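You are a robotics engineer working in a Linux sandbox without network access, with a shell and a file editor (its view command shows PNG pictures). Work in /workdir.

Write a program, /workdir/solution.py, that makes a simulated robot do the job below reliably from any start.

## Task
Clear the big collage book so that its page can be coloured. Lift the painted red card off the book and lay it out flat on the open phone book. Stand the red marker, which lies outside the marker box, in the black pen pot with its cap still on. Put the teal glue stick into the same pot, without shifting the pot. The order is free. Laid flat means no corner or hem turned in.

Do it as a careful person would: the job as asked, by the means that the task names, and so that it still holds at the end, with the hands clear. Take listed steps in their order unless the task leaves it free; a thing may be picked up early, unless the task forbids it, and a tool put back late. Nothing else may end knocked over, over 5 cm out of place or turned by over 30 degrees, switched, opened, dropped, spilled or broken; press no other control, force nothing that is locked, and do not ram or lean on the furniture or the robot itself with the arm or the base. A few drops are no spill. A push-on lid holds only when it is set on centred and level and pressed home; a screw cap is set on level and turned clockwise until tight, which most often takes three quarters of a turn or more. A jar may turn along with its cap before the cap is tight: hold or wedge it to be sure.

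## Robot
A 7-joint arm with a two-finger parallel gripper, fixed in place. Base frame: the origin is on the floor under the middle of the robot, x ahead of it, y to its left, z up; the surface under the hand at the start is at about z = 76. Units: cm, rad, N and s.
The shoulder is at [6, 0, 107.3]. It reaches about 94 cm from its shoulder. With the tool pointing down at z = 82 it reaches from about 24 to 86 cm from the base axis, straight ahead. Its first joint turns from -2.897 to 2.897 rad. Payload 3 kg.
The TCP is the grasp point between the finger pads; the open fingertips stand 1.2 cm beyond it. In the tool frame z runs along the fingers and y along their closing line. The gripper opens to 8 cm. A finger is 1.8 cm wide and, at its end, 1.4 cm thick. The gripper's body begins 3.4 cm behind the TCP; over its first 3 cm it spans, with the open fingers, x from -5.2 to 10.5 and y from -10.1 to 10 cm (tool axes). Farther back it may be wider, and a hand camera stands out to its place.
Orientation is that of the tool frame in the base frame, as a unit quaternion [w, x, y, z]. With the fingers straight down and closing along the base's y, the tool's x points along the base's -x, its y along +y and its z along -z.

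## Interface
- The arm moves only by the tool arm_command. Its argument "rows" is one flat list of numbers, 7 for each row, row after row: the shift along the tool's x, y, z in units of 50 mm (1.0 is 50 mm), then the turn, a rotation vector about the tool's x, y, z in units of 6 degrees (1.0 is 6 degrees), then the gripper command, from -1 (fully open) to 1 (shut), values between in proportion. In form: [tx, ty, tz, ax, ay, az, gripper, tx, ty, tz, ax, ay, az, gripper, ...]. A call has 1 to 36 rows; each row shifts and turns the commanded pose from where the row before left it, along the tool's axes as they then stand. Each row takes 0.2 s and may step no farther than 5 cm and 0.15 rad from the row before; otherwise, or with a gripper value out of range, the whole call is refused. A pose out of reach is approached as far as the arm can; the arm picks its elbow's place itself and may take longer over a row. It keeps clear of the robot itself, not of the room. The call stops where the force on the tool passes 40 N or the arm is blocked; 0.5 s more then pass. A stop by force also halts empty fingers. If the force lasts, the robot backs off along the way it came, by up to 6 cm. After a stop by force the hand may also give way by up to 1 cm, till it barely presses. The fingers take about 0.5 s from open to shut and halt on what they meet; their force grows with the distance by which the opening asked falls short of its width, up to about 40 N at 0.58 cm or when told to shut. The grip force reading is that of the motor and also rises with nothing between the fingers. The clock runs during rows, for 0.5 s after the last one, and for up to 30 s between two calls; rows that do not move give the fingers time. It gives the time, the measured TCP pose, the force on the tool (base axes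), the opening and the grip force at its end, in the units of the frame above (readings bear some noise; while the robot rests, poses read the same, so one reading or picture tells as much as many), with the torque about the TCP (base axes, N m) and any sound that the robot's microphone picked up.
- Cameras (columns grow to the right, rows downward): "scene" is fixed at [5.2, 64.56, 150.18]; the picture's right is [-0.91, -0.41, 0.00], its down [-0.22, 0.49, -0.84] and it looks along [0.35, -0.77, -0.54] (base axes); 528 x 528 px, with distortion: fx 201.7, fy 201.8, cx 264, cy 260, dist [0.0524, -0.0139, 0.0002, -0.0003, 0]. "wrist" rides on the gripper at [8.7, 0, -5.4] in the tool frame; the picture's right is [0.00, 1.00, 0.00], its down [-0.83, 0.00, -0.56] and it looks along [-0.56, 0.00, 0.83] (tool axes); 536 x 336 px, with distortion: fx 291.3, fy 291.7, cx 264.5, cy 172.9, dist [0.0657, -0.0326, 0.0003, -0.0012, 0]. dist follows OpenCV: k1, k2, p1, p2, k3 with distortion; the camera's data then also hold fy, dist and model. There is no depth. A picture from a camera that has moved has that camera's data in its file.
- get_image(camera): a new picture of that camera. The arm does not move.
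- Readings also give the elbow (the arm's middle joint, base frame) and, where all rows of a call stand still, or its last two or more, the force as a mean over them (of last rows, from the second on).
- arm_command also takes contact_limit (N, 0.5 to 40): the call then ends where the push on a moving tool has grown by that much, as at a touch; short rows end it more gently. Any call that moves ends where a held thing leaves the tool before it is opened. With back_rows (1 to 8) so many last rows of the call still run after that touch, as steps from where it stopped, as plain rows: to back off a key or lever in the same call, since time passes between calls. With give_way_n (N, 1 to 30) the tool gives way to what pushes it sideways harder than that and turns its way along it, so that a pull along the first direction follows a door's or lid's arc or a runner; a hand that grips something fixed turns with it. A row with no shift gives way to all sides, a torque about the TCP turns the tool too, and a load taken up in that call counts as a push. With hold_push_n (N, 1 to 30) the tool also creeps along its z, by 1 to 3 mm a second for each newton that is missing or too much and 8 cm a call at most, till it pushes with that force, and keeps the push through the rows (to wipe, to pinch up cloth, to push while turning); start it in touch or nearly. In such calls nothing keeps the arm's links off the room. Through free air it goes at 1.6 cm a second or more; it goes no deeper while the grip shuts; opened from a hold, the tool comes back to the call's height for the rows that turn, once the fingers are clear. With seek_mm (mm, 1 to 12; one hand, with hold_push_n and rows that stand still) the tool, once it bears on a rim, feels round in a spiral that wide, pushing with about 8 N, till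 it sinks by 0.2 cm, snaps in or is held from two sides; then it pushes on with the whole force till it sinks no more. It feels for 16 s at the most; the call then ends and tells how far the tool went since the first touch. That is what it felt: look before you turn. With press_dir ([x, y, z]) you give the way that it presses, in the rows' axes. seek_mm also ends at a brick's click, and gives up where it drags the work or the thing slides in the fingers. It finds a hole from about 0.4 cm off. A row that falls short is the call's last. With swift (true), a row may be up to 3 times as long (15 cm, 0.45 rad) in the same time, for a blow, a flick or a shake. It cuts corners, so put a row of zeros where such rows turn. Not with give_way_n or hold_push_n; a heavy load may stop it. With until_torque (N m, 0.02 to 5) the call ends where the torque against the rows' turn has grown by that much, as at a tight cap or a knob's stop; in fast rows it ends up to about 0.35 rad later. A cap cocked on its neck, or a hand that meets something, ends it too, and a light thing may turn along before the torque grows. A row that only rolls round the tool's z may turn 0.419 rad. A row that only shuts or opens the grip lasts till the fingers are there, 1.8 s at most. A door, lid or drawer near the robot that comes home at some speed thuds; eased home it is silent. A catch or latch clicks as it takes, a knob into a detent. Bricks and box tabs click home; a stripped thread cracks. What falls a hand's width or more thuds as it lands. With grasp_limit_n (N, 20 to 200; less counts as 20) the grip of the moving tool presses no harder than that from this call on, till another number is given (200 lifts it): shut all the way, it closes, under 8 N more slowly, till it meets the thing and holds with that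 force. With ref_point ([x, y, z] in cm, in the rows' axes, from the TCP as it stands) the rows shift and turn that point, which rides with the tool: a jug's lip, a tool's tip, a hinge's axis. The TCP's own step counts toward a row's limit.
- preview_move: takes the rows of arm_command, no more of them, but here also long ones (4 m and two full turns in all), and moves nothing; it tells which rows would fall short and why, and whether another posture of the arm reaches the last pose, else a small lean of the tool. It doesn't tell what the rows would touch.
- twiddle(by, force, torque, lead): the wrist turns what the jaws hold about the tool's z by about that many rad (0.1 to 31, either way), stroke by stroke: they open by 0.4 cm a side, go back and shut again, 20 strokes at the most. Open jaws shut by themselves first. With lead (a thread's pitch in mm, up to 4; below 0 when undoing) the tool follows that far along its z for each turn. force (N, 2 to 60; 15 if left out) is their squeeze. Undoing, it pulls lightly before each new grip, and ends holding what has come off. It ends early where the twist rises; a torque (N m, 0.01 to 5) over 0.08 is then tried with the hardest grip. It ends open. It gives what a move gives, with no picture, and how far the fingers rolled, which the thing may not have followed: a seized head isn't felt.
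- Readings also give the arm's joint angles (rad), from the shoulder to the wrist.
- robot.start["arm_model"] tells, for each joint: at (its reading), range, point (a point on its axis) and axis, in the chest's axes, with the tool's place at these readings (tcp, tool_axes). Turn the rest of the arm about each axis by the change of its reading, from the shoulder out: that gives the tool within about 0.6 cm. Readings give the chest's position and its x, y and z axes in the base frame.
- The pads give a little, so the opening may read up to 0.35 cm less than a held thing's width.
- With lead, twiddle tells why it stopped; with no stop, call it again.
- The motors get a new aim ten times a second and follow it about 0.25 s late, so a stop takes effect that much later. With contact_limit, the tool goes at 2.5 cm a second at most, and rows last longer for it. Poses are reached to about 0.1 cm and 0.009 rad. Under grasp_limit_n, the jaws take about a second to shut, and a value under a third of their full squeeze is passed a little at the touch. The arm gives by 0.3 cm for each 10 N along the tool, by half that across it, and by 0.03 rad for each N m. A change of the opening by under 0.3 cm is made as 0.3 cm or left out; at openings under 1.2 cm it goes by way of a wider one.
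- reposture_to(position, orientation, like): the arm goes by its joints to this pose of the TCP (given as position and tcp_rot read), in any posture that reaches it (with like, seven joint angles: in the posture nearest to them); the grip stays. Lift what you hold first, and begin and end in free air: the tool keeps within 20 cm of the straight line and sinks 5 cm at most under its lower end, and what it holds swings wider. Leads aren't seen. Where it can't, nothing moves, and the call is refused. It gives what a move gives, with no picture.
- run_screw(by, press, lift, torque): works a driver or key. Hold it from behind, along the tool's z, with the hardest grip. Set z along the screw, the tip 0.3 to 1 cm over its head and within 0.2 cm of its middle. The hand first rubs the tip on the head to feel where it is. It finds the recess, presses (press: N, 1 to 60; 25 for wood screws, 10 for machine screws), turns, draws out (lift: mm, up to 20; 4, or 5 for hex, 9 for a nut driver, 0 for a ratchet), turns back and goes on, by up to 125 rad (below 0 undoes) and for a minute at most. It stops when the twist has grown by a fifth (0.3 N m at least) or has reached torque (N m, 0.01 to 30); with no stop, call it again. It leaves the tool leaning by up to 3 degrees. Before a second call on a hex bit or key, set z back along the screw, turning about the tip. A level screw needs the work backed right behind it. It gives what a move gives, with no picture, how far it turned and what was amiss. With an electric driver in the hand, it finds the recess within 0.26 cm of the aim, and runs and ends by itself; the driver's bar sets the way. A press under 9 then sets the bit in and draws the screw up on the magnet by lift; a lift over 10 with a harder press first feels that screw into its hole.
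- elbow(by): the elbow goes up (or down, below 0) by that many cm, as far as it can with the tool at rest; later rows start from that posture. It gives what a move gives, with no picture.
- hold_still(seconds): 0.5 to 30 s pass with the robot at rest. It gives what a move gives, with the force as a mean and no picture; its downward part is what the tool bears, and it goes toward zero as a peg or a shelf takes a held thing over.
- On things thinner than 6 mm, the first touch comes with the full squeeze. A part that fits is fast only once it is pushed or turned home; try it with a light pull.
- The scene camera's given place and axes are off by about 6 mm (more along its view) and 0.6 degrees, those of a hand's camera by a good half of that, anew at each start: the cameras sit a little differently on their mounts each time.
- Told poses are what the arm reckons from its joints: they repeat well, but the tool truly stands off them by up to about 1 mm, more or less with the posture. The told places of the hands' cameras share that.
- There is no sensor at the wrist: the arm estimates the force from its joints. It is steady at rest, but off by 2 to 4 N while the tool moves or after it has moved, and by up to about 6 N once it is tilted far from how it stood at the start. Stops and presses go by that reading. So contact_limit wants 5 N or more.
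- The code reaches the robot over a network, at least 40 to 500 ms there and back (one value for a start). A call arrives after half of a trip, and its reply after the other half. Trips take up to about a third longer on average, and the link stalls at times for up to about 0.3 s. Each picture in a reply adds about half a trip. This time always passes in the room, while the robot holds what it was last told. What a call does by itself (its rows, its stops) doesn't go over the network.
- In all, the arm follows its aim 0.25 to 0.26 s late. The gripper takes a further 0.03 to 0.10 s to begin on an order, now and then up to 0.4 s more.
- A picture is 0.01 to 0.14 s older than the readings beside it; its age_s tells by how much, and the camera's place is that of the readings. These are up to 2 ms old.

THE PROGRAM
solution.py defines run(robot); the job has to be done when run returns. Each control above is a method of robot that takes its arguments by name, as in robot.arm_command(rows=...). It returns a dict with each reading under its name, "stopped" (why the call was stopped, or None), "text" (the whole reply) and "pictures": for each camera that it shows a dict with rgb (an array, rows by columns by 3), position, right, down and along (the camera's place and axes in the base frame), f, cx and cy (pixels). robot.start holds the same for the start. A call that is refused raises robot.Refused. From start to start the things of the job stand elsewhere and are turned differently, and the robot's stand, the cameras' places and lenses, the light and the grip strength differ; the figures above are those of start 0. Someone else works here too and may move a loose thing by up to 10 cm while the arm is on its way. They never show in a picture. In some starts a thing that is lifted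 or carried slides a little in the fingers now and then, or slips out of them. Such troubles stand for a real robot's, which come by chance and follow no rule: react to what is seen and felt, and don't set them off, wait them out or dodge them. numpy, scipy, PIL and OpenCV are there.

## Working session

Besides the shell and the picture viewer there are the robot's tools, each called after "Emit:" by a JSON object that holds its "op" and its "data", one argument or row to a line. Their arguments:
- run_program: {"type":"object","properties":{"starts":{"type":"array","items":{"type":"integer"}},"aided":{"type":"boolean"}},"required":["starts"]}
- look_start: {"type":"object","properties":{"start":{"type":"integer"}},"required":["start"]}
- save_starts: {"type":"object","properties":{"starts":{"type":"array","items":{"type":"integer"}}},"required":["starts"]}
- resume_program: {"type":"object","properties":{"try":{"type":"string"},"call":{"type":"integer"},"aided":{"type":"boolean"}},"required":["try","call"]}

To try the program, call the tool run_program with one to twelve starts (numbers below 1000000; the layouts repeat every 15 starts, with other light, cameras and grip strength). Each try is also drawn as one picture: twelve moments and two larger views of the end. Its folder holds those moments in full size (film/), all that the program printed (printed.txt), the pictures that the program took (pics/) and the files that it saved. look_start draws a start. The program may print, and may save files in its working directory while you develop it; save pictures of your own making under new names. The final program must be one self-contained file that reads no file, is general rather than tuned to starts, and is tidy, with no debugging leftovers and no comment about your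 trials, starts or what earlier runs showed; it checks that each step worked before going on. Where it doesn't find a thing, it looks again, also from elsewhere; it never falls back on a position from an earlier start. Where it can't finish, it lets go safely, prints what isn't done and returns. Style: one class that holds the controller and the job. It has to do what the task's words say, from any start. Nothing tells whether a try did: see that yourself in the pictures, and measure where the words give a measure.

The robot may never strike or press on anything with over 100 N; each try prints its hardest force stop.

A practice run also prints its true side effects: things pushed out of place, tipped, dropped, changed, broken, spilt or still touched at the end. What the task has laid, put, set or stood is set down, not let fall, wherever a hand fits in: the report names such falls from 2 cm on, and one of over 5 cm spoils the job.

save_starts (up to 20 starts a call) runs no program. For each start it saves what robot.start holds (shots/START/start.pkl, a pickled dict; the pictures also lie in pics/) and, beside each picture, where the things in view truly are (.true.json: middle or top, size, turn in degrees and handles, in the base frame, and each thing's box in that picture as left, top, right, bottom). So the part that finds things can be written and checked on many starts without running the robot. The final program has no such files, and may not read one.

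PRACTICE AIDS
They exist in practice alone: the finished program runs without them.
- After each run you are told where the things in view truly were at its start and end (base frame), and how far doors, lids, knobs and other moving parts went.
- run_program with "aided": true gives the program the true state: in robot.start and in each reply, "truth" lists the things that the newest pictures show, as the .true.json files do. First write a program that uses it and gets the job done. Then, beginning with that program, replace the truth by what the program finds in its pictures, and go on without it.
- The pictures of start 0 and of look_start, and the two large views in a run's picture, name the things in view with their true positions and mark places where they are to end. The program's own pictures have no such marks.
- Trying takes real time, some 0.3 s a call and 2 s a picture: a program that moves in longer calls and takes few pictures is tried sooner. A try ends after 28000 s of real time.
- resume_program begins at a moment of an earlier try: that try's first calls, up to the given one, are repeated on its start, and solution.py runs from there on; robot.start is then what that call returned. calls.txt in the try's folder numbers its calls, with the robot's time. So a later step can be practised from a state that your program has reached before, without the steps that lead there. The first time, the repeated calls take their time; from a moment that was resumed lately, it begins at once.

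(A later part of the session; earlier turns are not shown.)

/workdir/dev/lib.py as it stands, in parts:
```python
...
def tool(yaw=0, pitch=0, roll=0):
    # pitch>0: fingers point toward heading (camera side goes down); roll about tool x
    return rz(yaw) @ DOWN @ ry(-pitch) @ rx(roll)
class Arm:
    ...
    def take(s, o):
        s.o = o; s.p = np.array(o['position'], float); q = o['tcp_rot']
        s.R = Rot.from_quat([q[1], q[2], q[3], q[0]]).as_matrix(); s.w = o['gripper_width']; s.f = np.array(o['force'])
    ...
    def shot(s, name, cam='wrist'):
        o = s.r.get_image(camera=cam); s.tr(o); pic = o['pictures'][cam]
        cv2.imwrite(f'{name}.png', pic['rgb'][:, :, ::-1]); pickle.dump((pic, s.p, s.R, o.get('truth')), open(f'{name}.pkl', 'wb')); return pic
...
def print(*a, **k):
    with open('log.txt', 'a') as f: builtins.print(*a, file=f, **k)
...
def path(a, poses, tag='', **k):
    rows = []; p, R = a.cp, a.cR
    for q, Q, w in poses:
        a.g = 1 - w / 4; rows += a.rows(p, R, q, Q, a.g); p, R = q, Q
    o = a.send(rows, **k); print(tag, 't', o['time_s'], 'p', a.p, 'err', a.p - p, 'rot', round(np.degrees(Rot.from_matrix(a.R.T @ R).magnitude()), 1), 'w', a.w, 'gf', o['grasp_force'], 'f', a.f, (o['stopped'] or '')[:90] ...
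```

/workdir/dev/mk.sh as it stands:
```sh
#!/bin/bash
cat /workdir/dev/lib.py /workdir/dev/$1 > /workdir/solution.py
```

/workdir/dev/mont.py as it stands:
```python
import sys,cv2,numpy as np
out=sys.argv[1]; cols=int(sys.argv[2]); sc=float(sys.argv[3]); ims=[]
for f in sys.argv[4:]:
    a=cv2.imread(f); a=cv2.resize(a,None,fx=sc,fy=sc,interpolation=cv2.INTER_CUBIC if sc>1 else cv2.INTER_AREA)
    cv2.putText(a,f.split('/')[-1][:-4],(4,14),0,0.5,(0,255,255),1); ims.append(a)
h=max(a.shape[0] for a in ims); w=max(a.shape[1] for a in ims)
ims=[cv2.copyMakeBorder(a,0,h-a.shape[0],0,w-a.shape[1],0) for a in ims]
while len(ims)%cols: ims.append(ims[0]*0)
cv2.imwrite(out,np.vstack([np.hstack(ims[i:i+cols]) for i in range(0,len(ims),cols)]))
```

```bash
cd /workdir; cat > dev/e11.py <<'E'
def run(robot):
    a = Arm(robot)
    c = robot.start['pictures']['scene']; al = c['along']; h = np.degrees(np.arctan2(al[1], al[0]))
    d = np.array([np.cos(np.radians(h)), np.sin(np.radians(h)), 0]); el = 22
    v = d * np.cos(np.radians(el)) - np.array([0, 0, np.sin(np.radians(el))])
    for n, R in [('a', tool(h + 90, 0, -el)), ('b', tool(h, -el)), ('c', tool(h + 180, el)), ('d', tool(h + 135, 0, 0))]:
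        p = c['position'] + v * 32 + R[:, 2] * 7
        q = Rot.from_matrix(R).as_quat()
        try:
            o = robot.reposture_to(position=p.tolist(), orientation=[q[3], q[0], q[1], q[2]]); a.take(o); print(n, o['text'])
            a.shot(n, 'scene')
        except robot.Refused as e: print(n, e)
E
dev/mk.sh e11.py
```

```text
(no output)
```

Emit:
{"op": "run_program", "data": {
  "starts": [5]
}}

```text
start 5: the program ran to its end; ended at 14 s after 8 calls; force stops 0; side effects: none; picture: runs/014_start5/film.png
truly, at the start (base frame, cm): painted red card middle [65.0, 38.2, 78.2], its own corners [[57.9, 48.1, 78.1], [58.0, 28.1, 78.1], [72.2, 28.3, 78.1], [72.0, 48.2, 78.1]], 100% lying open; open phone book top [65.1, 14.6, 77.0], turned -90.0 degrees; red marker middle [42.0, 55.0, 76.9], turned -87.0 degrees; pot top [36.9, 39.6, 76.4], turned -145.0 degrees; teal glue stick middle [83.6, 23.8, 77.3], turned 153.0 degrees; pen pot middle [36.9, 39.6, 80.9], turned -145.0 degrees; cap of the green marker middle [52.6, 50.9, 79.0], turned -179.0 degrees; cap of the blue marker middle [54.4, 51.0, 79.0], turned 0.0 degrees; cap of the orange marker middle [56.2, 51.0, 79.0], turned 1.0 degrees; tuck flap of the marker box middle [61.0, 46.2, 78.8], turned to 94.0 degrees (shut 0.0, open 90.0); cap of the purple marker middle [58.2, 51.0, 79.0], turned -179.0 degrees; cap of the red marker middle [47.1, 55.0, 77.1], turned -87.0 degrees; lid of the marker box middle [61.0, 47.9, 78.4], turned to 74.0 degrees (shut 0.0, open 180.0); cap of the brown marker middle [60.0, 51.1, 79.0], turned 0.0 degrees; quilt page of the glue book middle [65.7, 38.7, 78.1], turned to -0.0 degrees (shut 0.0, open 180.0); second page of the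 glue book middle [65.7, 38.7, 78.0], turned to -0.0 degrees (shut 0.0, open 180.0)
truly, at the end (base frame, cm): painted red card middle [65.0, 38.2, 78.2], its own corners [[57.9, 48.1, 78.1], [58.0, 28.1, 78.1], [72.2, 28.3, 78.1], [72.0, 48.2, 78.1]], 100% lying open; open phone book top [65.1, 14.6, 77.0], turned -90.0 degrees; red marker middle [42.0, 55.0, 76.9], turned -87.0 degrees; teal glue stick middle [83.6, 23.8, 77.3], turned 153.0 degrees; pen pot middle [36.9, 39.6, 80.9], turned -145.0 degrees; cap of the green marker middle [52.6, 50.9, 79.0], turned -179.0 degrees; cap of the blue marker middle [54.4, 51.0, 79.0], turned 0.0 degrees; cap of the orange marker middle [56.2, 51.0, 79.0], turned 1.0 degrees; green marker middle [52.5, 56.0, 78.9], turned -179.0 degrees; blue marker middle [54.3, 56.1, 79.0], turned 0.0 degrees; cap of the purple marker middle [58.2, 51.0, 79.0], turned -179.0 degrees; orange marker middle [56.1, 56.1, 78.9], turned 1.0 degrees; cap of the brown marker middle [60.0, 51.1, 79.0], turned 0.0 degrees; purple marker middle [58.2, 56.1, 78.9], turned -179.0 degrees; cap of the red marker middle [47.1, 55.0, 77.1], turned -87.0 degrees; cap of the pink marker middle [61.8, 51.1, 79.0], turned 1.0 degrees
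truly, parts that move: tuck flap of the marker box turns from 0 (shut) to 90 (open) degrees: 94 at the start, 94 to 94 on the way, 94 at the end; lid of the marker box turns from 0 (shut) to 180 (open) degrees: 74 at the start, 74 to 74 on the way, 74 at the end; quilt page of the glue book turns from 0 (shut) to 180 (open) degrees: -0 at the start, -0 to -0 on the way, -0 at the end; second page of the glue book turns from 0 (shut) to 180 (open) degrees: -0 at the start, -0 to -0 on the way, -0 at the end
```

```bash
cd /workdir; d=$(ls -dt runs/*/|head -1); grep -v "^chest\|^force\|^wrist\|^gr" $d/log.txt | head -8; cat > dev/hv.py <<'E'
import pickle,cv2,numpy as np,sys,os
d=sys.argv[1]; out=[]
def proj(c,P):
    Q=(P-c['position'])@np.array([c['right'],c['down'],c['along']]).T
    return cv2.projectPoints(Q.reshape(-1,1,3),np.zeros(3),np.zeros(3),np.array([[c['f'],0,c['cx']],[0,c['fy'],c['cy']],[0,0,1]]),np.array(c['dist']))[0].reshape(-1,2)
for n,ax in (('a',0),('b',1),('c',1),('d',0)):
    if not os.path.exists(d+n+'.pkl'): continue
    c,p,R,_=pickle.load(open(d+n+'.pkl','rb'))
    u,v=np.meshgrid(np.linspace(-15,15,600),np.linspace(-27,3,600))
    P=p+u.reshape(-1,1)*R[:,ax]+v.reshape(-1,1)*R[:,2]
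    m=proj(c,P).reshape(600,600,2).astype(np.float32)
    im=cv2.remap(c['rgb'][:,:,::-1].copy(),m[...,0],m[...,1],cv2.INTER_CUBIC)
    for k in range(-15,16,5): cv2.line(im,(300+20*k,0),(300+20*k,600),(0,255,255) if k==0 else (0,160,0),1)
    for k in range(0,28,5): cv2.line(im,(0,540-20*k),(600,540-20*k),(0,255,255) if k==0 else (0,160,0),1)
    out.append(im)
while len(out)<4: out.append(out[0]*0)
cv2.imwrite('dev/m.png',np.vstack([np.hstack(out[:2]),np.hstack(out[2:])]))
E
python3 dev/hv.py $d
```

```text
a time_s: 2.3
position: [45.78, 51.26, 115.53]
tcp_rot: [-0.096, -0.491, 0.85, 0.165]
joint angles: [0.368, 0.386, 0.546, 1.41, 0.183, 1.464, -0.188]
elbow: [21.7, 10.58, 133.9]
b time_s: 5.6
position: [45.74, 51.31, 115.63]
tcp_rot: [-0.185, 0.253, 0.948, 0.05]
```

View /workdir/dev/m.png

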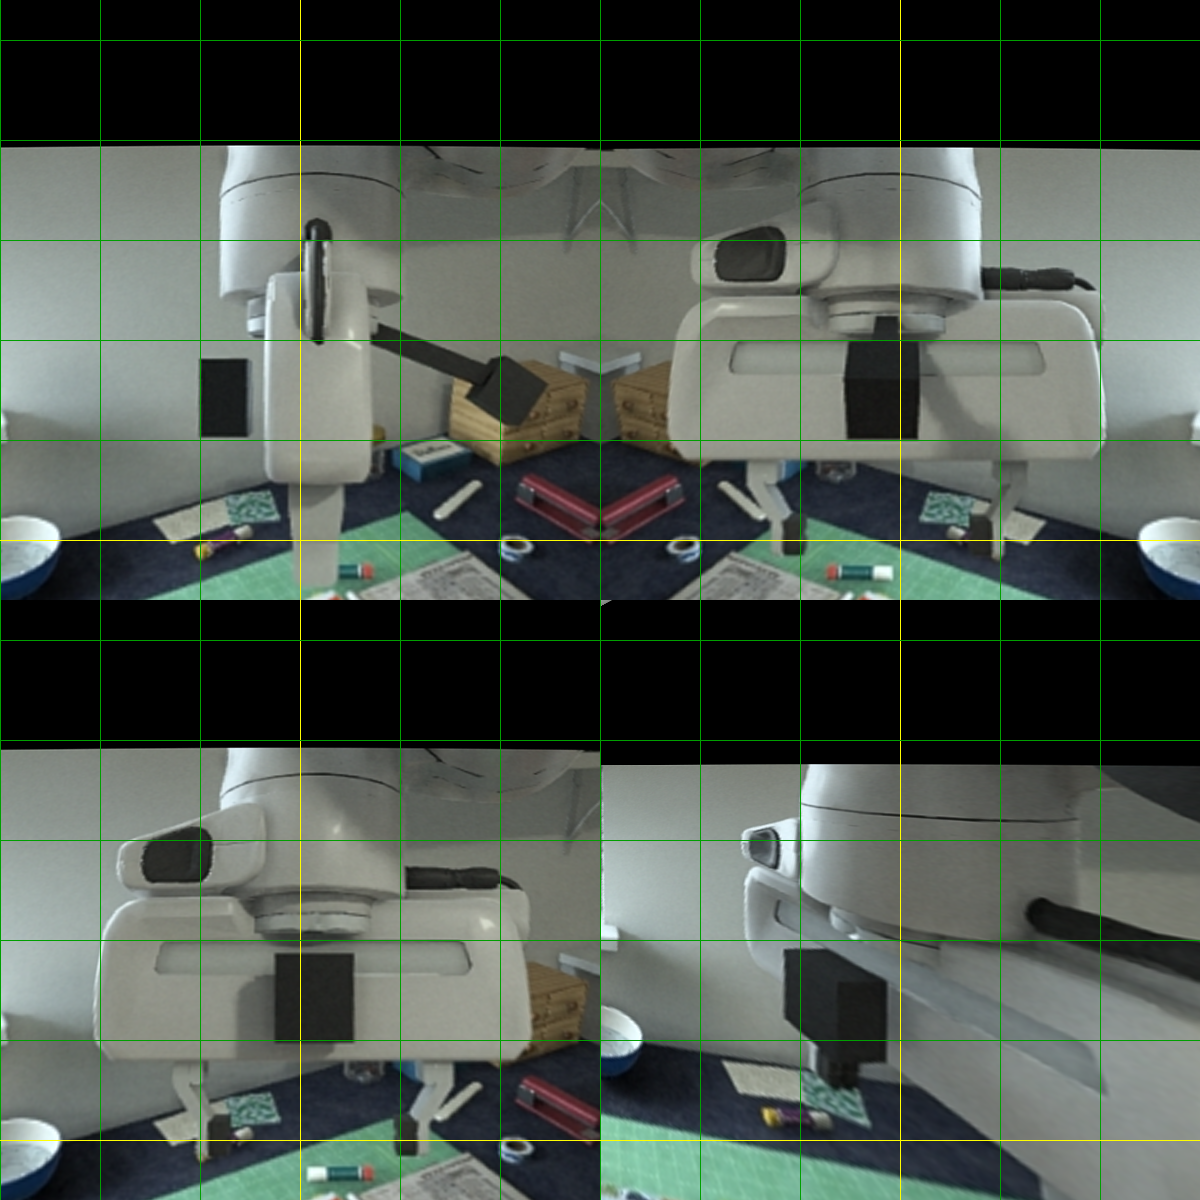

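```bash
cd /workdir; ls; ls dev runs; cat dev/lib.py; cat dev/mk.sh dev/show.sh; cat dev/kin.py
```

```text
dev
pics
runs
shots
solution.py
start0
dev:
e1.py
e10.py
e11.py
e2.py
e3.py
e4.py
e5.py
e6.py
e7.py
e8.py
e9.py
hv.py
kin.py
lib.py
m.png
mk.sh
mont.py
s.png
show.sh
tab.py
w.png

runs:
002_start1
003_start1
004_start3
005_start3
006_start1
006_start5
006_start6
006_start7
006_start8
007_start1
008_start5
009_start10
010_start10
011_start10
012_start10
013_start10
014_start5
import numpy as np, cv2, pickle, json
from scipy.spatial.transform import Rotation as Rot
np.set_printoptions(precision=2, suppress=True, linewidth=160)
def rz(d): return Rot.from_euler('z', d, degrees=True).as_matrix()
def ry(d): return Rot.from_euler('y', d, degrees=True).as_matrix()
def rx(d): return Rot.from_euler('x', d, degrees=True).as_matrix()
DOWN = np.diag([-1.0, 1.0, -1.0])
def tool(yaw=0, pitch=0, roll=0):
    # pitch>0: fingers point toward heading (camera side goes down); roll about tool x
    return rz(yaw) @ DOWN @ ry(-pitch) @ rx(roll)
class Arm:
    def __init__(s, robot):
        s.r = robot; s.take(robot.start); s.cp, s.cR = s.p.copy(), s.R.copy(); s.g = 1 - s.w / 4 if s.w > 0.5 else 1; s.n = 0; s.truth = {}; s.tr(robot.start)
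    def tr(s, o):
        t = o.get('truth')
        if t:
            if isinstance(t, dict): t = t.get('things', t)
            for x in t: s.truth[x['name']] = x
    def take(s, o):
        s.o = o; s.p = np.array(o['position'], float); q = o['tcp_rot']
        s.R = Rot.from_quat([q[1], q[2], q[3], q[0]]).as_matrix(); s.w = o['gripper_width']; s.f = np.array(o['force'])
    def rows(s, p0, R0, p, R, g, step=3.0, turn=0.12):
        rv = Rot.from_matrix(R0.T @ R).as_rotvec()
        n = max(1, int(np.ceil(max(np.linalg.norm(p - p0) / step, np.linalg.norm(rv) / turn))))
        out = []
        for i in range(n):
            Ri = R0 @ Rot.from_rotvec(rv * i / n).as_matrix()
            out.append([*(Ri.T @ (p - p0) / n / 5), *(np.degrees(rv) / n / 6), g])
        return out
    def send(s, rows, **k):
        for i in range(0, len(rows), 36):
            o = s.r.arm_command(rows=[float(x) for r in rows[i:i + 36] for x in r], **k); s.take(o); s.tr(o)
            for r in rows[i:i + 36]:
                s.cp = s.cp + s.cR @ np.array(r[:3]) * 5; s.cR = s.cR @ Rot.from_rotvec(np.radians(np.array(r[3:6]) * 6)).as_matrix()
            if o['stopped'] or 'hold_push_n' in k: s.cp, s.cR = s.p.copy(), s.R.copy()
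            if o['stopped']: break
        return o
    def go(s, p=None, R=None, w=None, step=3.0, turn=0.12, wait=0, tag='', **k):
        p = s.cp if p is None else np.array(p, float); R = s.cR if R is None else R
        if w is not None: s.g = 1 - w / 4
        o = s.send(s.rows(s.cp, s.cR, p, R, s.g, step, turn) + [[0] * 6 + [s.g]] * wait, **k)
        print(tag, 't', o['time_s'], 'p', s.p, 'err', s.p - p, 'rot', round(np.degrees(Rot.from_matrix(s.R.T @ R).magnitude()), 1), 'w', s.w, 'gf', o['grasp_force'], 'f', s.f, (o['stopped'] or '')[:60])
        return o
    def grip(s, w, n=3, **k):
        s.g = 1 - w / 4
        o = s.send([[0] * 6 + [s.g]] * n, **k); print('grip', s.w, o['grasp_force'], s.p, s.f, o['stopped'] or ''); return o
    def shot(s, name, cam='wrist'):
        o = s.r.get_image(camera=cam); s.tr(o); pic = o['pictures'][cam]
        cv2.imwrite(f'{name}.png', pic['rgb'][:, :, ::-1]); pickle.dump((pic, s.p, s.R, o.get('truth')), open(f'{name}.pkl', 'wb')); return pic
    def view(s, target, dist, R):
        c = np.array([8.7, 0, -5.4]); a = np.array([-0.56, 0, 0.83])
        return np.array(target, float) - R @ (c + a * dist)
    def card(s, tag=''):
        c = s.truth.get('painted red card'); print('   card', tag, c['centre'], c['own_corners'], 'top', c['top_z'], 'open', c['lies_open'])
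    def both(s, name):
        s.shot(name + '_w'); s.shot(name + '_s', 'scene'); s.card(name)
STARTS = [[42.65,4.26],[44.75,20.99],[41.87,24.52],[40.05,9.07],[27.96,48.49],[40.24,31.75],[33.86,36.4],[34.28,27.47],[40.5,-10.14],[40.1,34.69],[42.62,35.25],[36.17,26.17],[39.77,-6.57],[23.45,47.08],[37.13,-9.15]]
def variant(robot):
    k = int(np.argmin(np.linalg.norm(np.array(STARTS) - robot.start['position'][:2], axis=1)))
    return [1, 5, 6, 7, 8, 9, 10, 11, 13].index(k)
import builtins
def print(*a, **k):
    with open('log.txt', 'a') as f: builtins.print(*a, file=f, **k)
def scoop_pose(C, head, th, w, s, flip=False):
    R = tool(head + 90, 0, th) if flip else tool(head - 90, 0, -th)
    n = -R[:, 1] if flip else R[:, 1]
    return np.array(C, float) + n * w / 2 - R[:, 2] * (1.23 - s), R
def path(a, poses, tag='', **k):
    rows = []; p, R = a.cp, a.cR
    for q, Q, w in poses:
        a.g = 1 - w / 4; rows += a.rows(p, R, q, Q, a.g); p, R = q, Q
    o = a.send(rows, **k); print(tag, 't', o['time_s'], 'p', a.p, 'err', a.p - p, 'rot', round(np.degrees(Rot.from_matrix(a.R.T @ R).magnitude()), 1), 'w', a.w, 'gf', o['grasp_force'], 'f', a.f, (o['stopped'] or '')[:90])
#!/bin/bash
cat /workdir/dev/lib.py /workdir/dev/$1 > /workdir/solution.py
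#!/bin/bash
cd /workdir; d=$(ls -dt runs/*/|head -1); echo $d; cut -c1-190 $d/log.txt | sed 's/ err \[[^]]*\] rot 0\.[0-9]*//' | tail -${1:-40}; ls $d/*_w.png >/dev/null 2>&1 && python3 dev/mont.py dev/m.png 3 1 $(ls -tr $d/*_w.png | sort)
import pickle, numpy as np
from scipy.spatial.transform import Rotation as Rot
from scipy.optimize import least_squares
exec(open('/workdir/dev/lib.py').read().split('import builtins')[0])
def scoop_pose(C, head, th, w, s, flip=False):
    R = tool(head + 90, 0, th) if flip else tool(head - 90, 0, -th)
    n = -R[:, 1] if flip else R[:, 1]
    return np.array(C, float) + n * w / 2 - R[:, 2] * (1.23 - s), R
M = pickle.load(open('/workdir/shots/0/start.pkl','rb'))['arm_model']
AT, RNG, PT, AX = (np.array(M[k]) for k in ('at','range','point','axis')); AX /= np.linalg.norm(AX,axis=1)[:,None]
PT = PT + [0,0,107.3]; TCP = np.array(M['tcp']) + [0,0,107.3]; TA = np.array(M['tool_axes']).T
K = np.array([np.cross(np.eye(3), a) for a in AX])
def fk(q):
    R = np.eye(3); t = np.zeros(3); P=[]; A=[]
    for i in range(7):
        P.append(R@PT[i]+t); A.append(R@AX[i]); d=q[i]-AT[i]
        Ri = np.eye(3)+np.sin(d)*K[i]+(1-np.cos(d))*K[i]@K[i]
        t = t + R@(PT[i]-Ri@PT[i]); R = R@Ri
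    p=R@TCP+t; P=np.array(P); A=np.array(A)
    return p, R@TA, np.vstack([np.cross(A,p-P).T/30, A.T]), P
def ik(p,R,q,it=150):
    q=np.array(q,float)
    for k in range(it):
        pp,RR,J,P=fk(q); e=np.r_[(p-pp)/30, Rot.from_matrix(R@RR.T).as_rotvec()]
        Ji=J.T@np.linalg.inv(J@J.T+1e-4*np.eye(6))
        lo=q-RNG[:,0]; hi=RNG[:,1]-q
        g=np.exp(-lo/0.15)-np.exp(-hi/0.15)+0.02*(RNG.mean(1)-q)
        dq=Ji@e+(np.eye(7)-Ji@J)@g*(0.3 if k<it-15 else 0); dq*=min(1,0.25/np.abs(dq).max()); q=q+dq
    return q, np.linalg.norm(e), np.minimum(q-RNG[:,0],RNG[:,1]-q)
def best(p,R,n=6):
    out=[]
    for j3 in (-1.2,-0.5,0,0.5,1.2):
      az=np.arctan2(p[1],p[0]-6)
      for j7 in (-2.3,0.7):
        q,e,m=ik(p,R,[az-j3,0.3,j3,2.0,0,1.0,j7])
        if e<3e-3: out.append((m.min(),int(m.argmin())+1,q))
    out.sort(key=lambda t:-t[0]); return out
if __name__=='__main__':
    print(fk([2.054, 0.89, -1.019, 2.379, 1.276, -0.407, 1.641])[:2])
    for x,y in [(48,35),(53,20),(48,28),(48,45)]:
      for head in (0,25):
        for flip in (0,1):
          s=f'{x},{y} head {head} flip {flip}: '
          for th,z in ((51,78),(58,79),(66,80.4)):
            o=best(*scoop_pose([x,y,z],head,th,8,.8,flip))
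            s+=f' | {th}: '+(f'{o[0][0]:.2f} j{o[0][1]}' if o else 'none')
          print(s, o[0][2] if o else '')
```

View /workdir/start0/pics/000_scene.png

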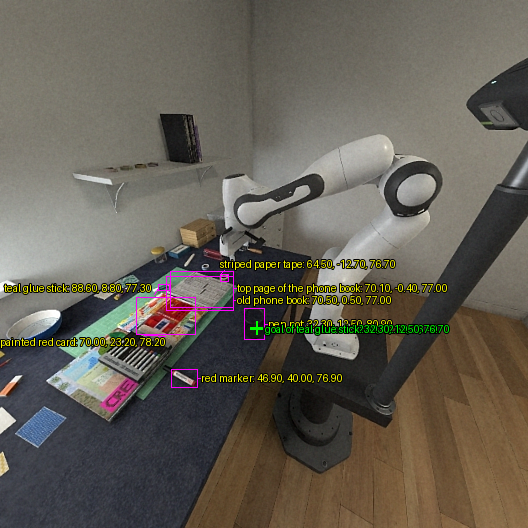

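View /workdir/start0/pics/000_wrist.png

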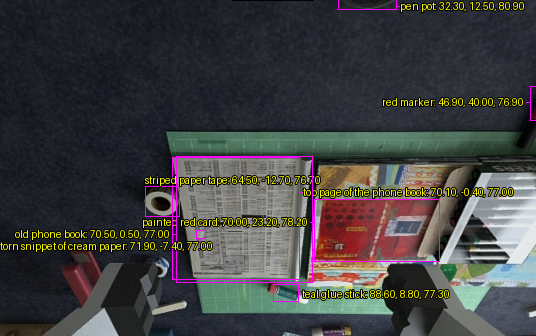

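```bash
cd /workdir; ls runs/003_start1 runs/012_start10 runs/009_start10; cat dev/e9.py; echo ------; cat dev/e10.py; echo -----; cat dev/e7.py; python3 -c "
import json;d=json.load(open('shots/1/pics/000_wrist.true.json'));print(json.dumps(d)[:3500])"; nproc; free -g
```

```text
runs/003_start1:
calls.txt
card_low.pkl
card_low.png
card_side.pkl
card_side.png
card_top.pkl
card_top.png
film
film.png
glue.pkl
glue.png
marker.pkl
marker.png
phone.pkl
phone.png
pics
pot.pkl
pot.png
printed.txt
sc.pkl
sc.png
solution.py

runs/009_start10:
a_s.pkl
a_s.png
a_w.pkl
a_w.png
b_s.pkl
b_s.png
b_w.pkl
b_w.png
calls.txt
film
film.png
last.pkl
last.png
log.txt
pics
printed.txt
solution.py

runs/012_start10:
b_s.pkl
b_s.png
b_w.pkl
b_w.png
c_s.pkl
c_s.png
c_w.pkl
c_w.png
calls.txt
d_s.pkl
d_s.png
d_w.pkl
d_w.png
e_s.pkl
e_s.png
e_w.pkl
e_w.png
f_s.pkl
f_s.png
f_w.pkl
f_w.png
film
film.png
h_s.pkl
h_s.png
h_w.pkl
h_w.png
log.txt
pics
printed.txt
solution.py
def run(robot):
    a = Arm(robot); a.g = -1
    print(robot.preview_move(rows=[0,0,-0.2,0,0,0,-1]))
    E = np.array([47.8, 35, 77.95]); s = 0.8; w = 8; th = 51
    p, R = scoop_pose(E + [-1.2, 0, 5], 0, th, w, s); a.go(p, R, w=w)
    p, R = scoop_pose(E + [-1.2, 0, 0], 0, th, w, s); a.go(p, R, step=0.5)
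    E[0] += 0.2
    p, R = scoop_pose(E, 0, th, w, s); a.go(p, R, step=0.3); a.both('b')
    def arc(phi): return E + [14.2 - 14.2 * np.cos(np.radians(phi)), 0, 14.2 * np.sin(np.radians(phi))]
    for n, f0, f1 in [('c', 0, 2), ('d', 2, 5), ('e', 5, 10)]:
        path(a, [(*scoop_pose(arc(f), 0, th + f * 1.5, w, s), w) for f in np.linspace(f0, f1, 3)[1:]]); a.both(n)
    a.grip(0); a.both('f')
    a.go(a.p + [0, 0, 12], step=0.7); a.both('h')
------
def run(robot):
    a = Arm(robot); a.g = 1; print(robot.start['joint angles'])
    p0 = a.p.copy(); p1 = np.array([65.1, 9.6, 90])
    path(a, [(p0 + (p1 - p0) * t + [0, 0, 3 * np.sin(np.pi * t)], tool(-90 + 90 * t, 0, -66), 0) for t in np.linspace(0, 1, 25)[1:]]); a.both('a'); print(a.o['joint angles'])
    a.go([65.1, 9.6, 86.5], step=0.5); a.both('b')
    a.go([65.1, 9.2, 84.8], tool(0, 0, -60), step=0.3); a.both('c')
    a.send([[0] * 6 + [g] for g in np.linspace(1, -1, 10)]); a.g = -1; a.both('d')
    a.go([65.1, 10.2, 81.95], tool(0, 0, -42), step=0.3); a.both('e')
    a.go(a.cp + [0, -2, 0], step=0.3); a.both('f'); print(a.o['joint angles'])
    a.go(a.cp + [0, 0, 8]); a.go(a.view([65, 16, 77], 30, tool(0, -20)), tool(0, -20)); a.both('g')
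-----
def run(robot):
    a = Arm(robot); R = tool(0)
    a.go([73.7, 39.3, 83], R, w=8); a.go([73.7, 39.3, 79.9], R)
    a.go([73.7, 39.3, 78.5], R, contact_limit=5, step=0.08)
    a.go(a.p + [-0.6, 0, 0], R, step=0.25, hold_push_n=3)
    for i in range(4):
        a.go(a.p + [-2.5, -1.25, 0], R, step=0.25, hold_push_n=3); a.shot('last'); a.card()
    a.go(a.p + [0.3, 0, 3]); a.go(a.p + [0, 0, 8])
    a.go(a.view([55, 34, 78], 24, tool(0, -20)), tool(0, -20)); a.both('a')
    R = tool(90, 30); a.go(a.view([50, 24, 78], 16, R), R); a.both('b')
    a.go(a.p + [0, 0, 10]); a.go([50, 34, 95], tool(0))
{"time_s": 0.0, "things": [{"name": "painted red card", "centre": [65.0, 38.2, 78.2], "corners": [[72.2, 28.3, 78.1], [72.0, 48.2, 78.1], [57.9, 48.1, 78.1], [58.0, 28.1, 78.1]], "top_z": 78.4, "own_corners": [[57.9, 48.1, 78.1], [58.0, 28.1, 78.1], [72.2, 28.3, 78.1], [72.0, 48.2, 78.1]], "lies_open": 1.0, "box": [301, 131, 412, 199]}, {"name": "open phone book", "top": [65.1, 14.6, 77.0], "size": [17.6, 26.0], "yaw": -90.0}, {"name": "red marker", "centre": [42.0, 55.0, 76.9], "size": [1.5, 1.5, 12.9], "yaw": -87.0, "tilt": 89, "foot_top_z": [75.8, 78.1], "box": [493, -2, 525, 46]}, {"name": "teal glue stick", "centre": [83.6, 23.8, 77.3], "size": [2.0, 2.0, 6.2], "yaw": 153.0, "tilt": 90, "foot_top_z": [76.1, 78.4], "box": [264, 227, 288, 243]}, {"name": "pen pot", "centre": [36.4, 29.1, 80.9], "size": [8.0, 8.0, 9.8], "yaw": -146.0, "tilt": 0, "foot_top_z": [76.0, 85.8], "box": [300, -1, 371, 22]}]}
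2
               total        used        free      shared  buff/cache   available
Mem:               3           0           3           0           0           3
Swap:              0           0           0
```

```bash
cd /workdir; cat dev/mont.py; python3 dev/mont.py dev/m.png 3 1 $(ls runs/003_start1/*.png | head -12)
```

```text
import sys,cv2,numpy as np
out=sys.argv[1]; cols=int(sys.argv[2]); sc=float(sys.argv[3]); ims=[]
for f in sys.argv[4:]:
    a=cv2.imread(f); a=cv2.resize(a,None,fx=sc,fy=sc,interpolation=cv2.INTER_CUBIC if sc>1 else cv2.INTER_AREA)
    cv2.putText(a,f.split('/')[-1][:-4],(4,14),0,0.5,(0,255,255),1); ims.append(a)
h=max(a.shape[0] for a in ims); w=max(a.shape[1] for a in ims)
ims=[cv2.copyMakeBorder(a,0,h-a.shape[0],0,w-a.shape[1],0) for a in ims]
while len(ims)%cols: ims.append(ims[0]*0)
cv2.imwrite(out,np.vstack([np.hstack(ims[i:i+cols]) for i in range(0,len(ims),cols)]))
```

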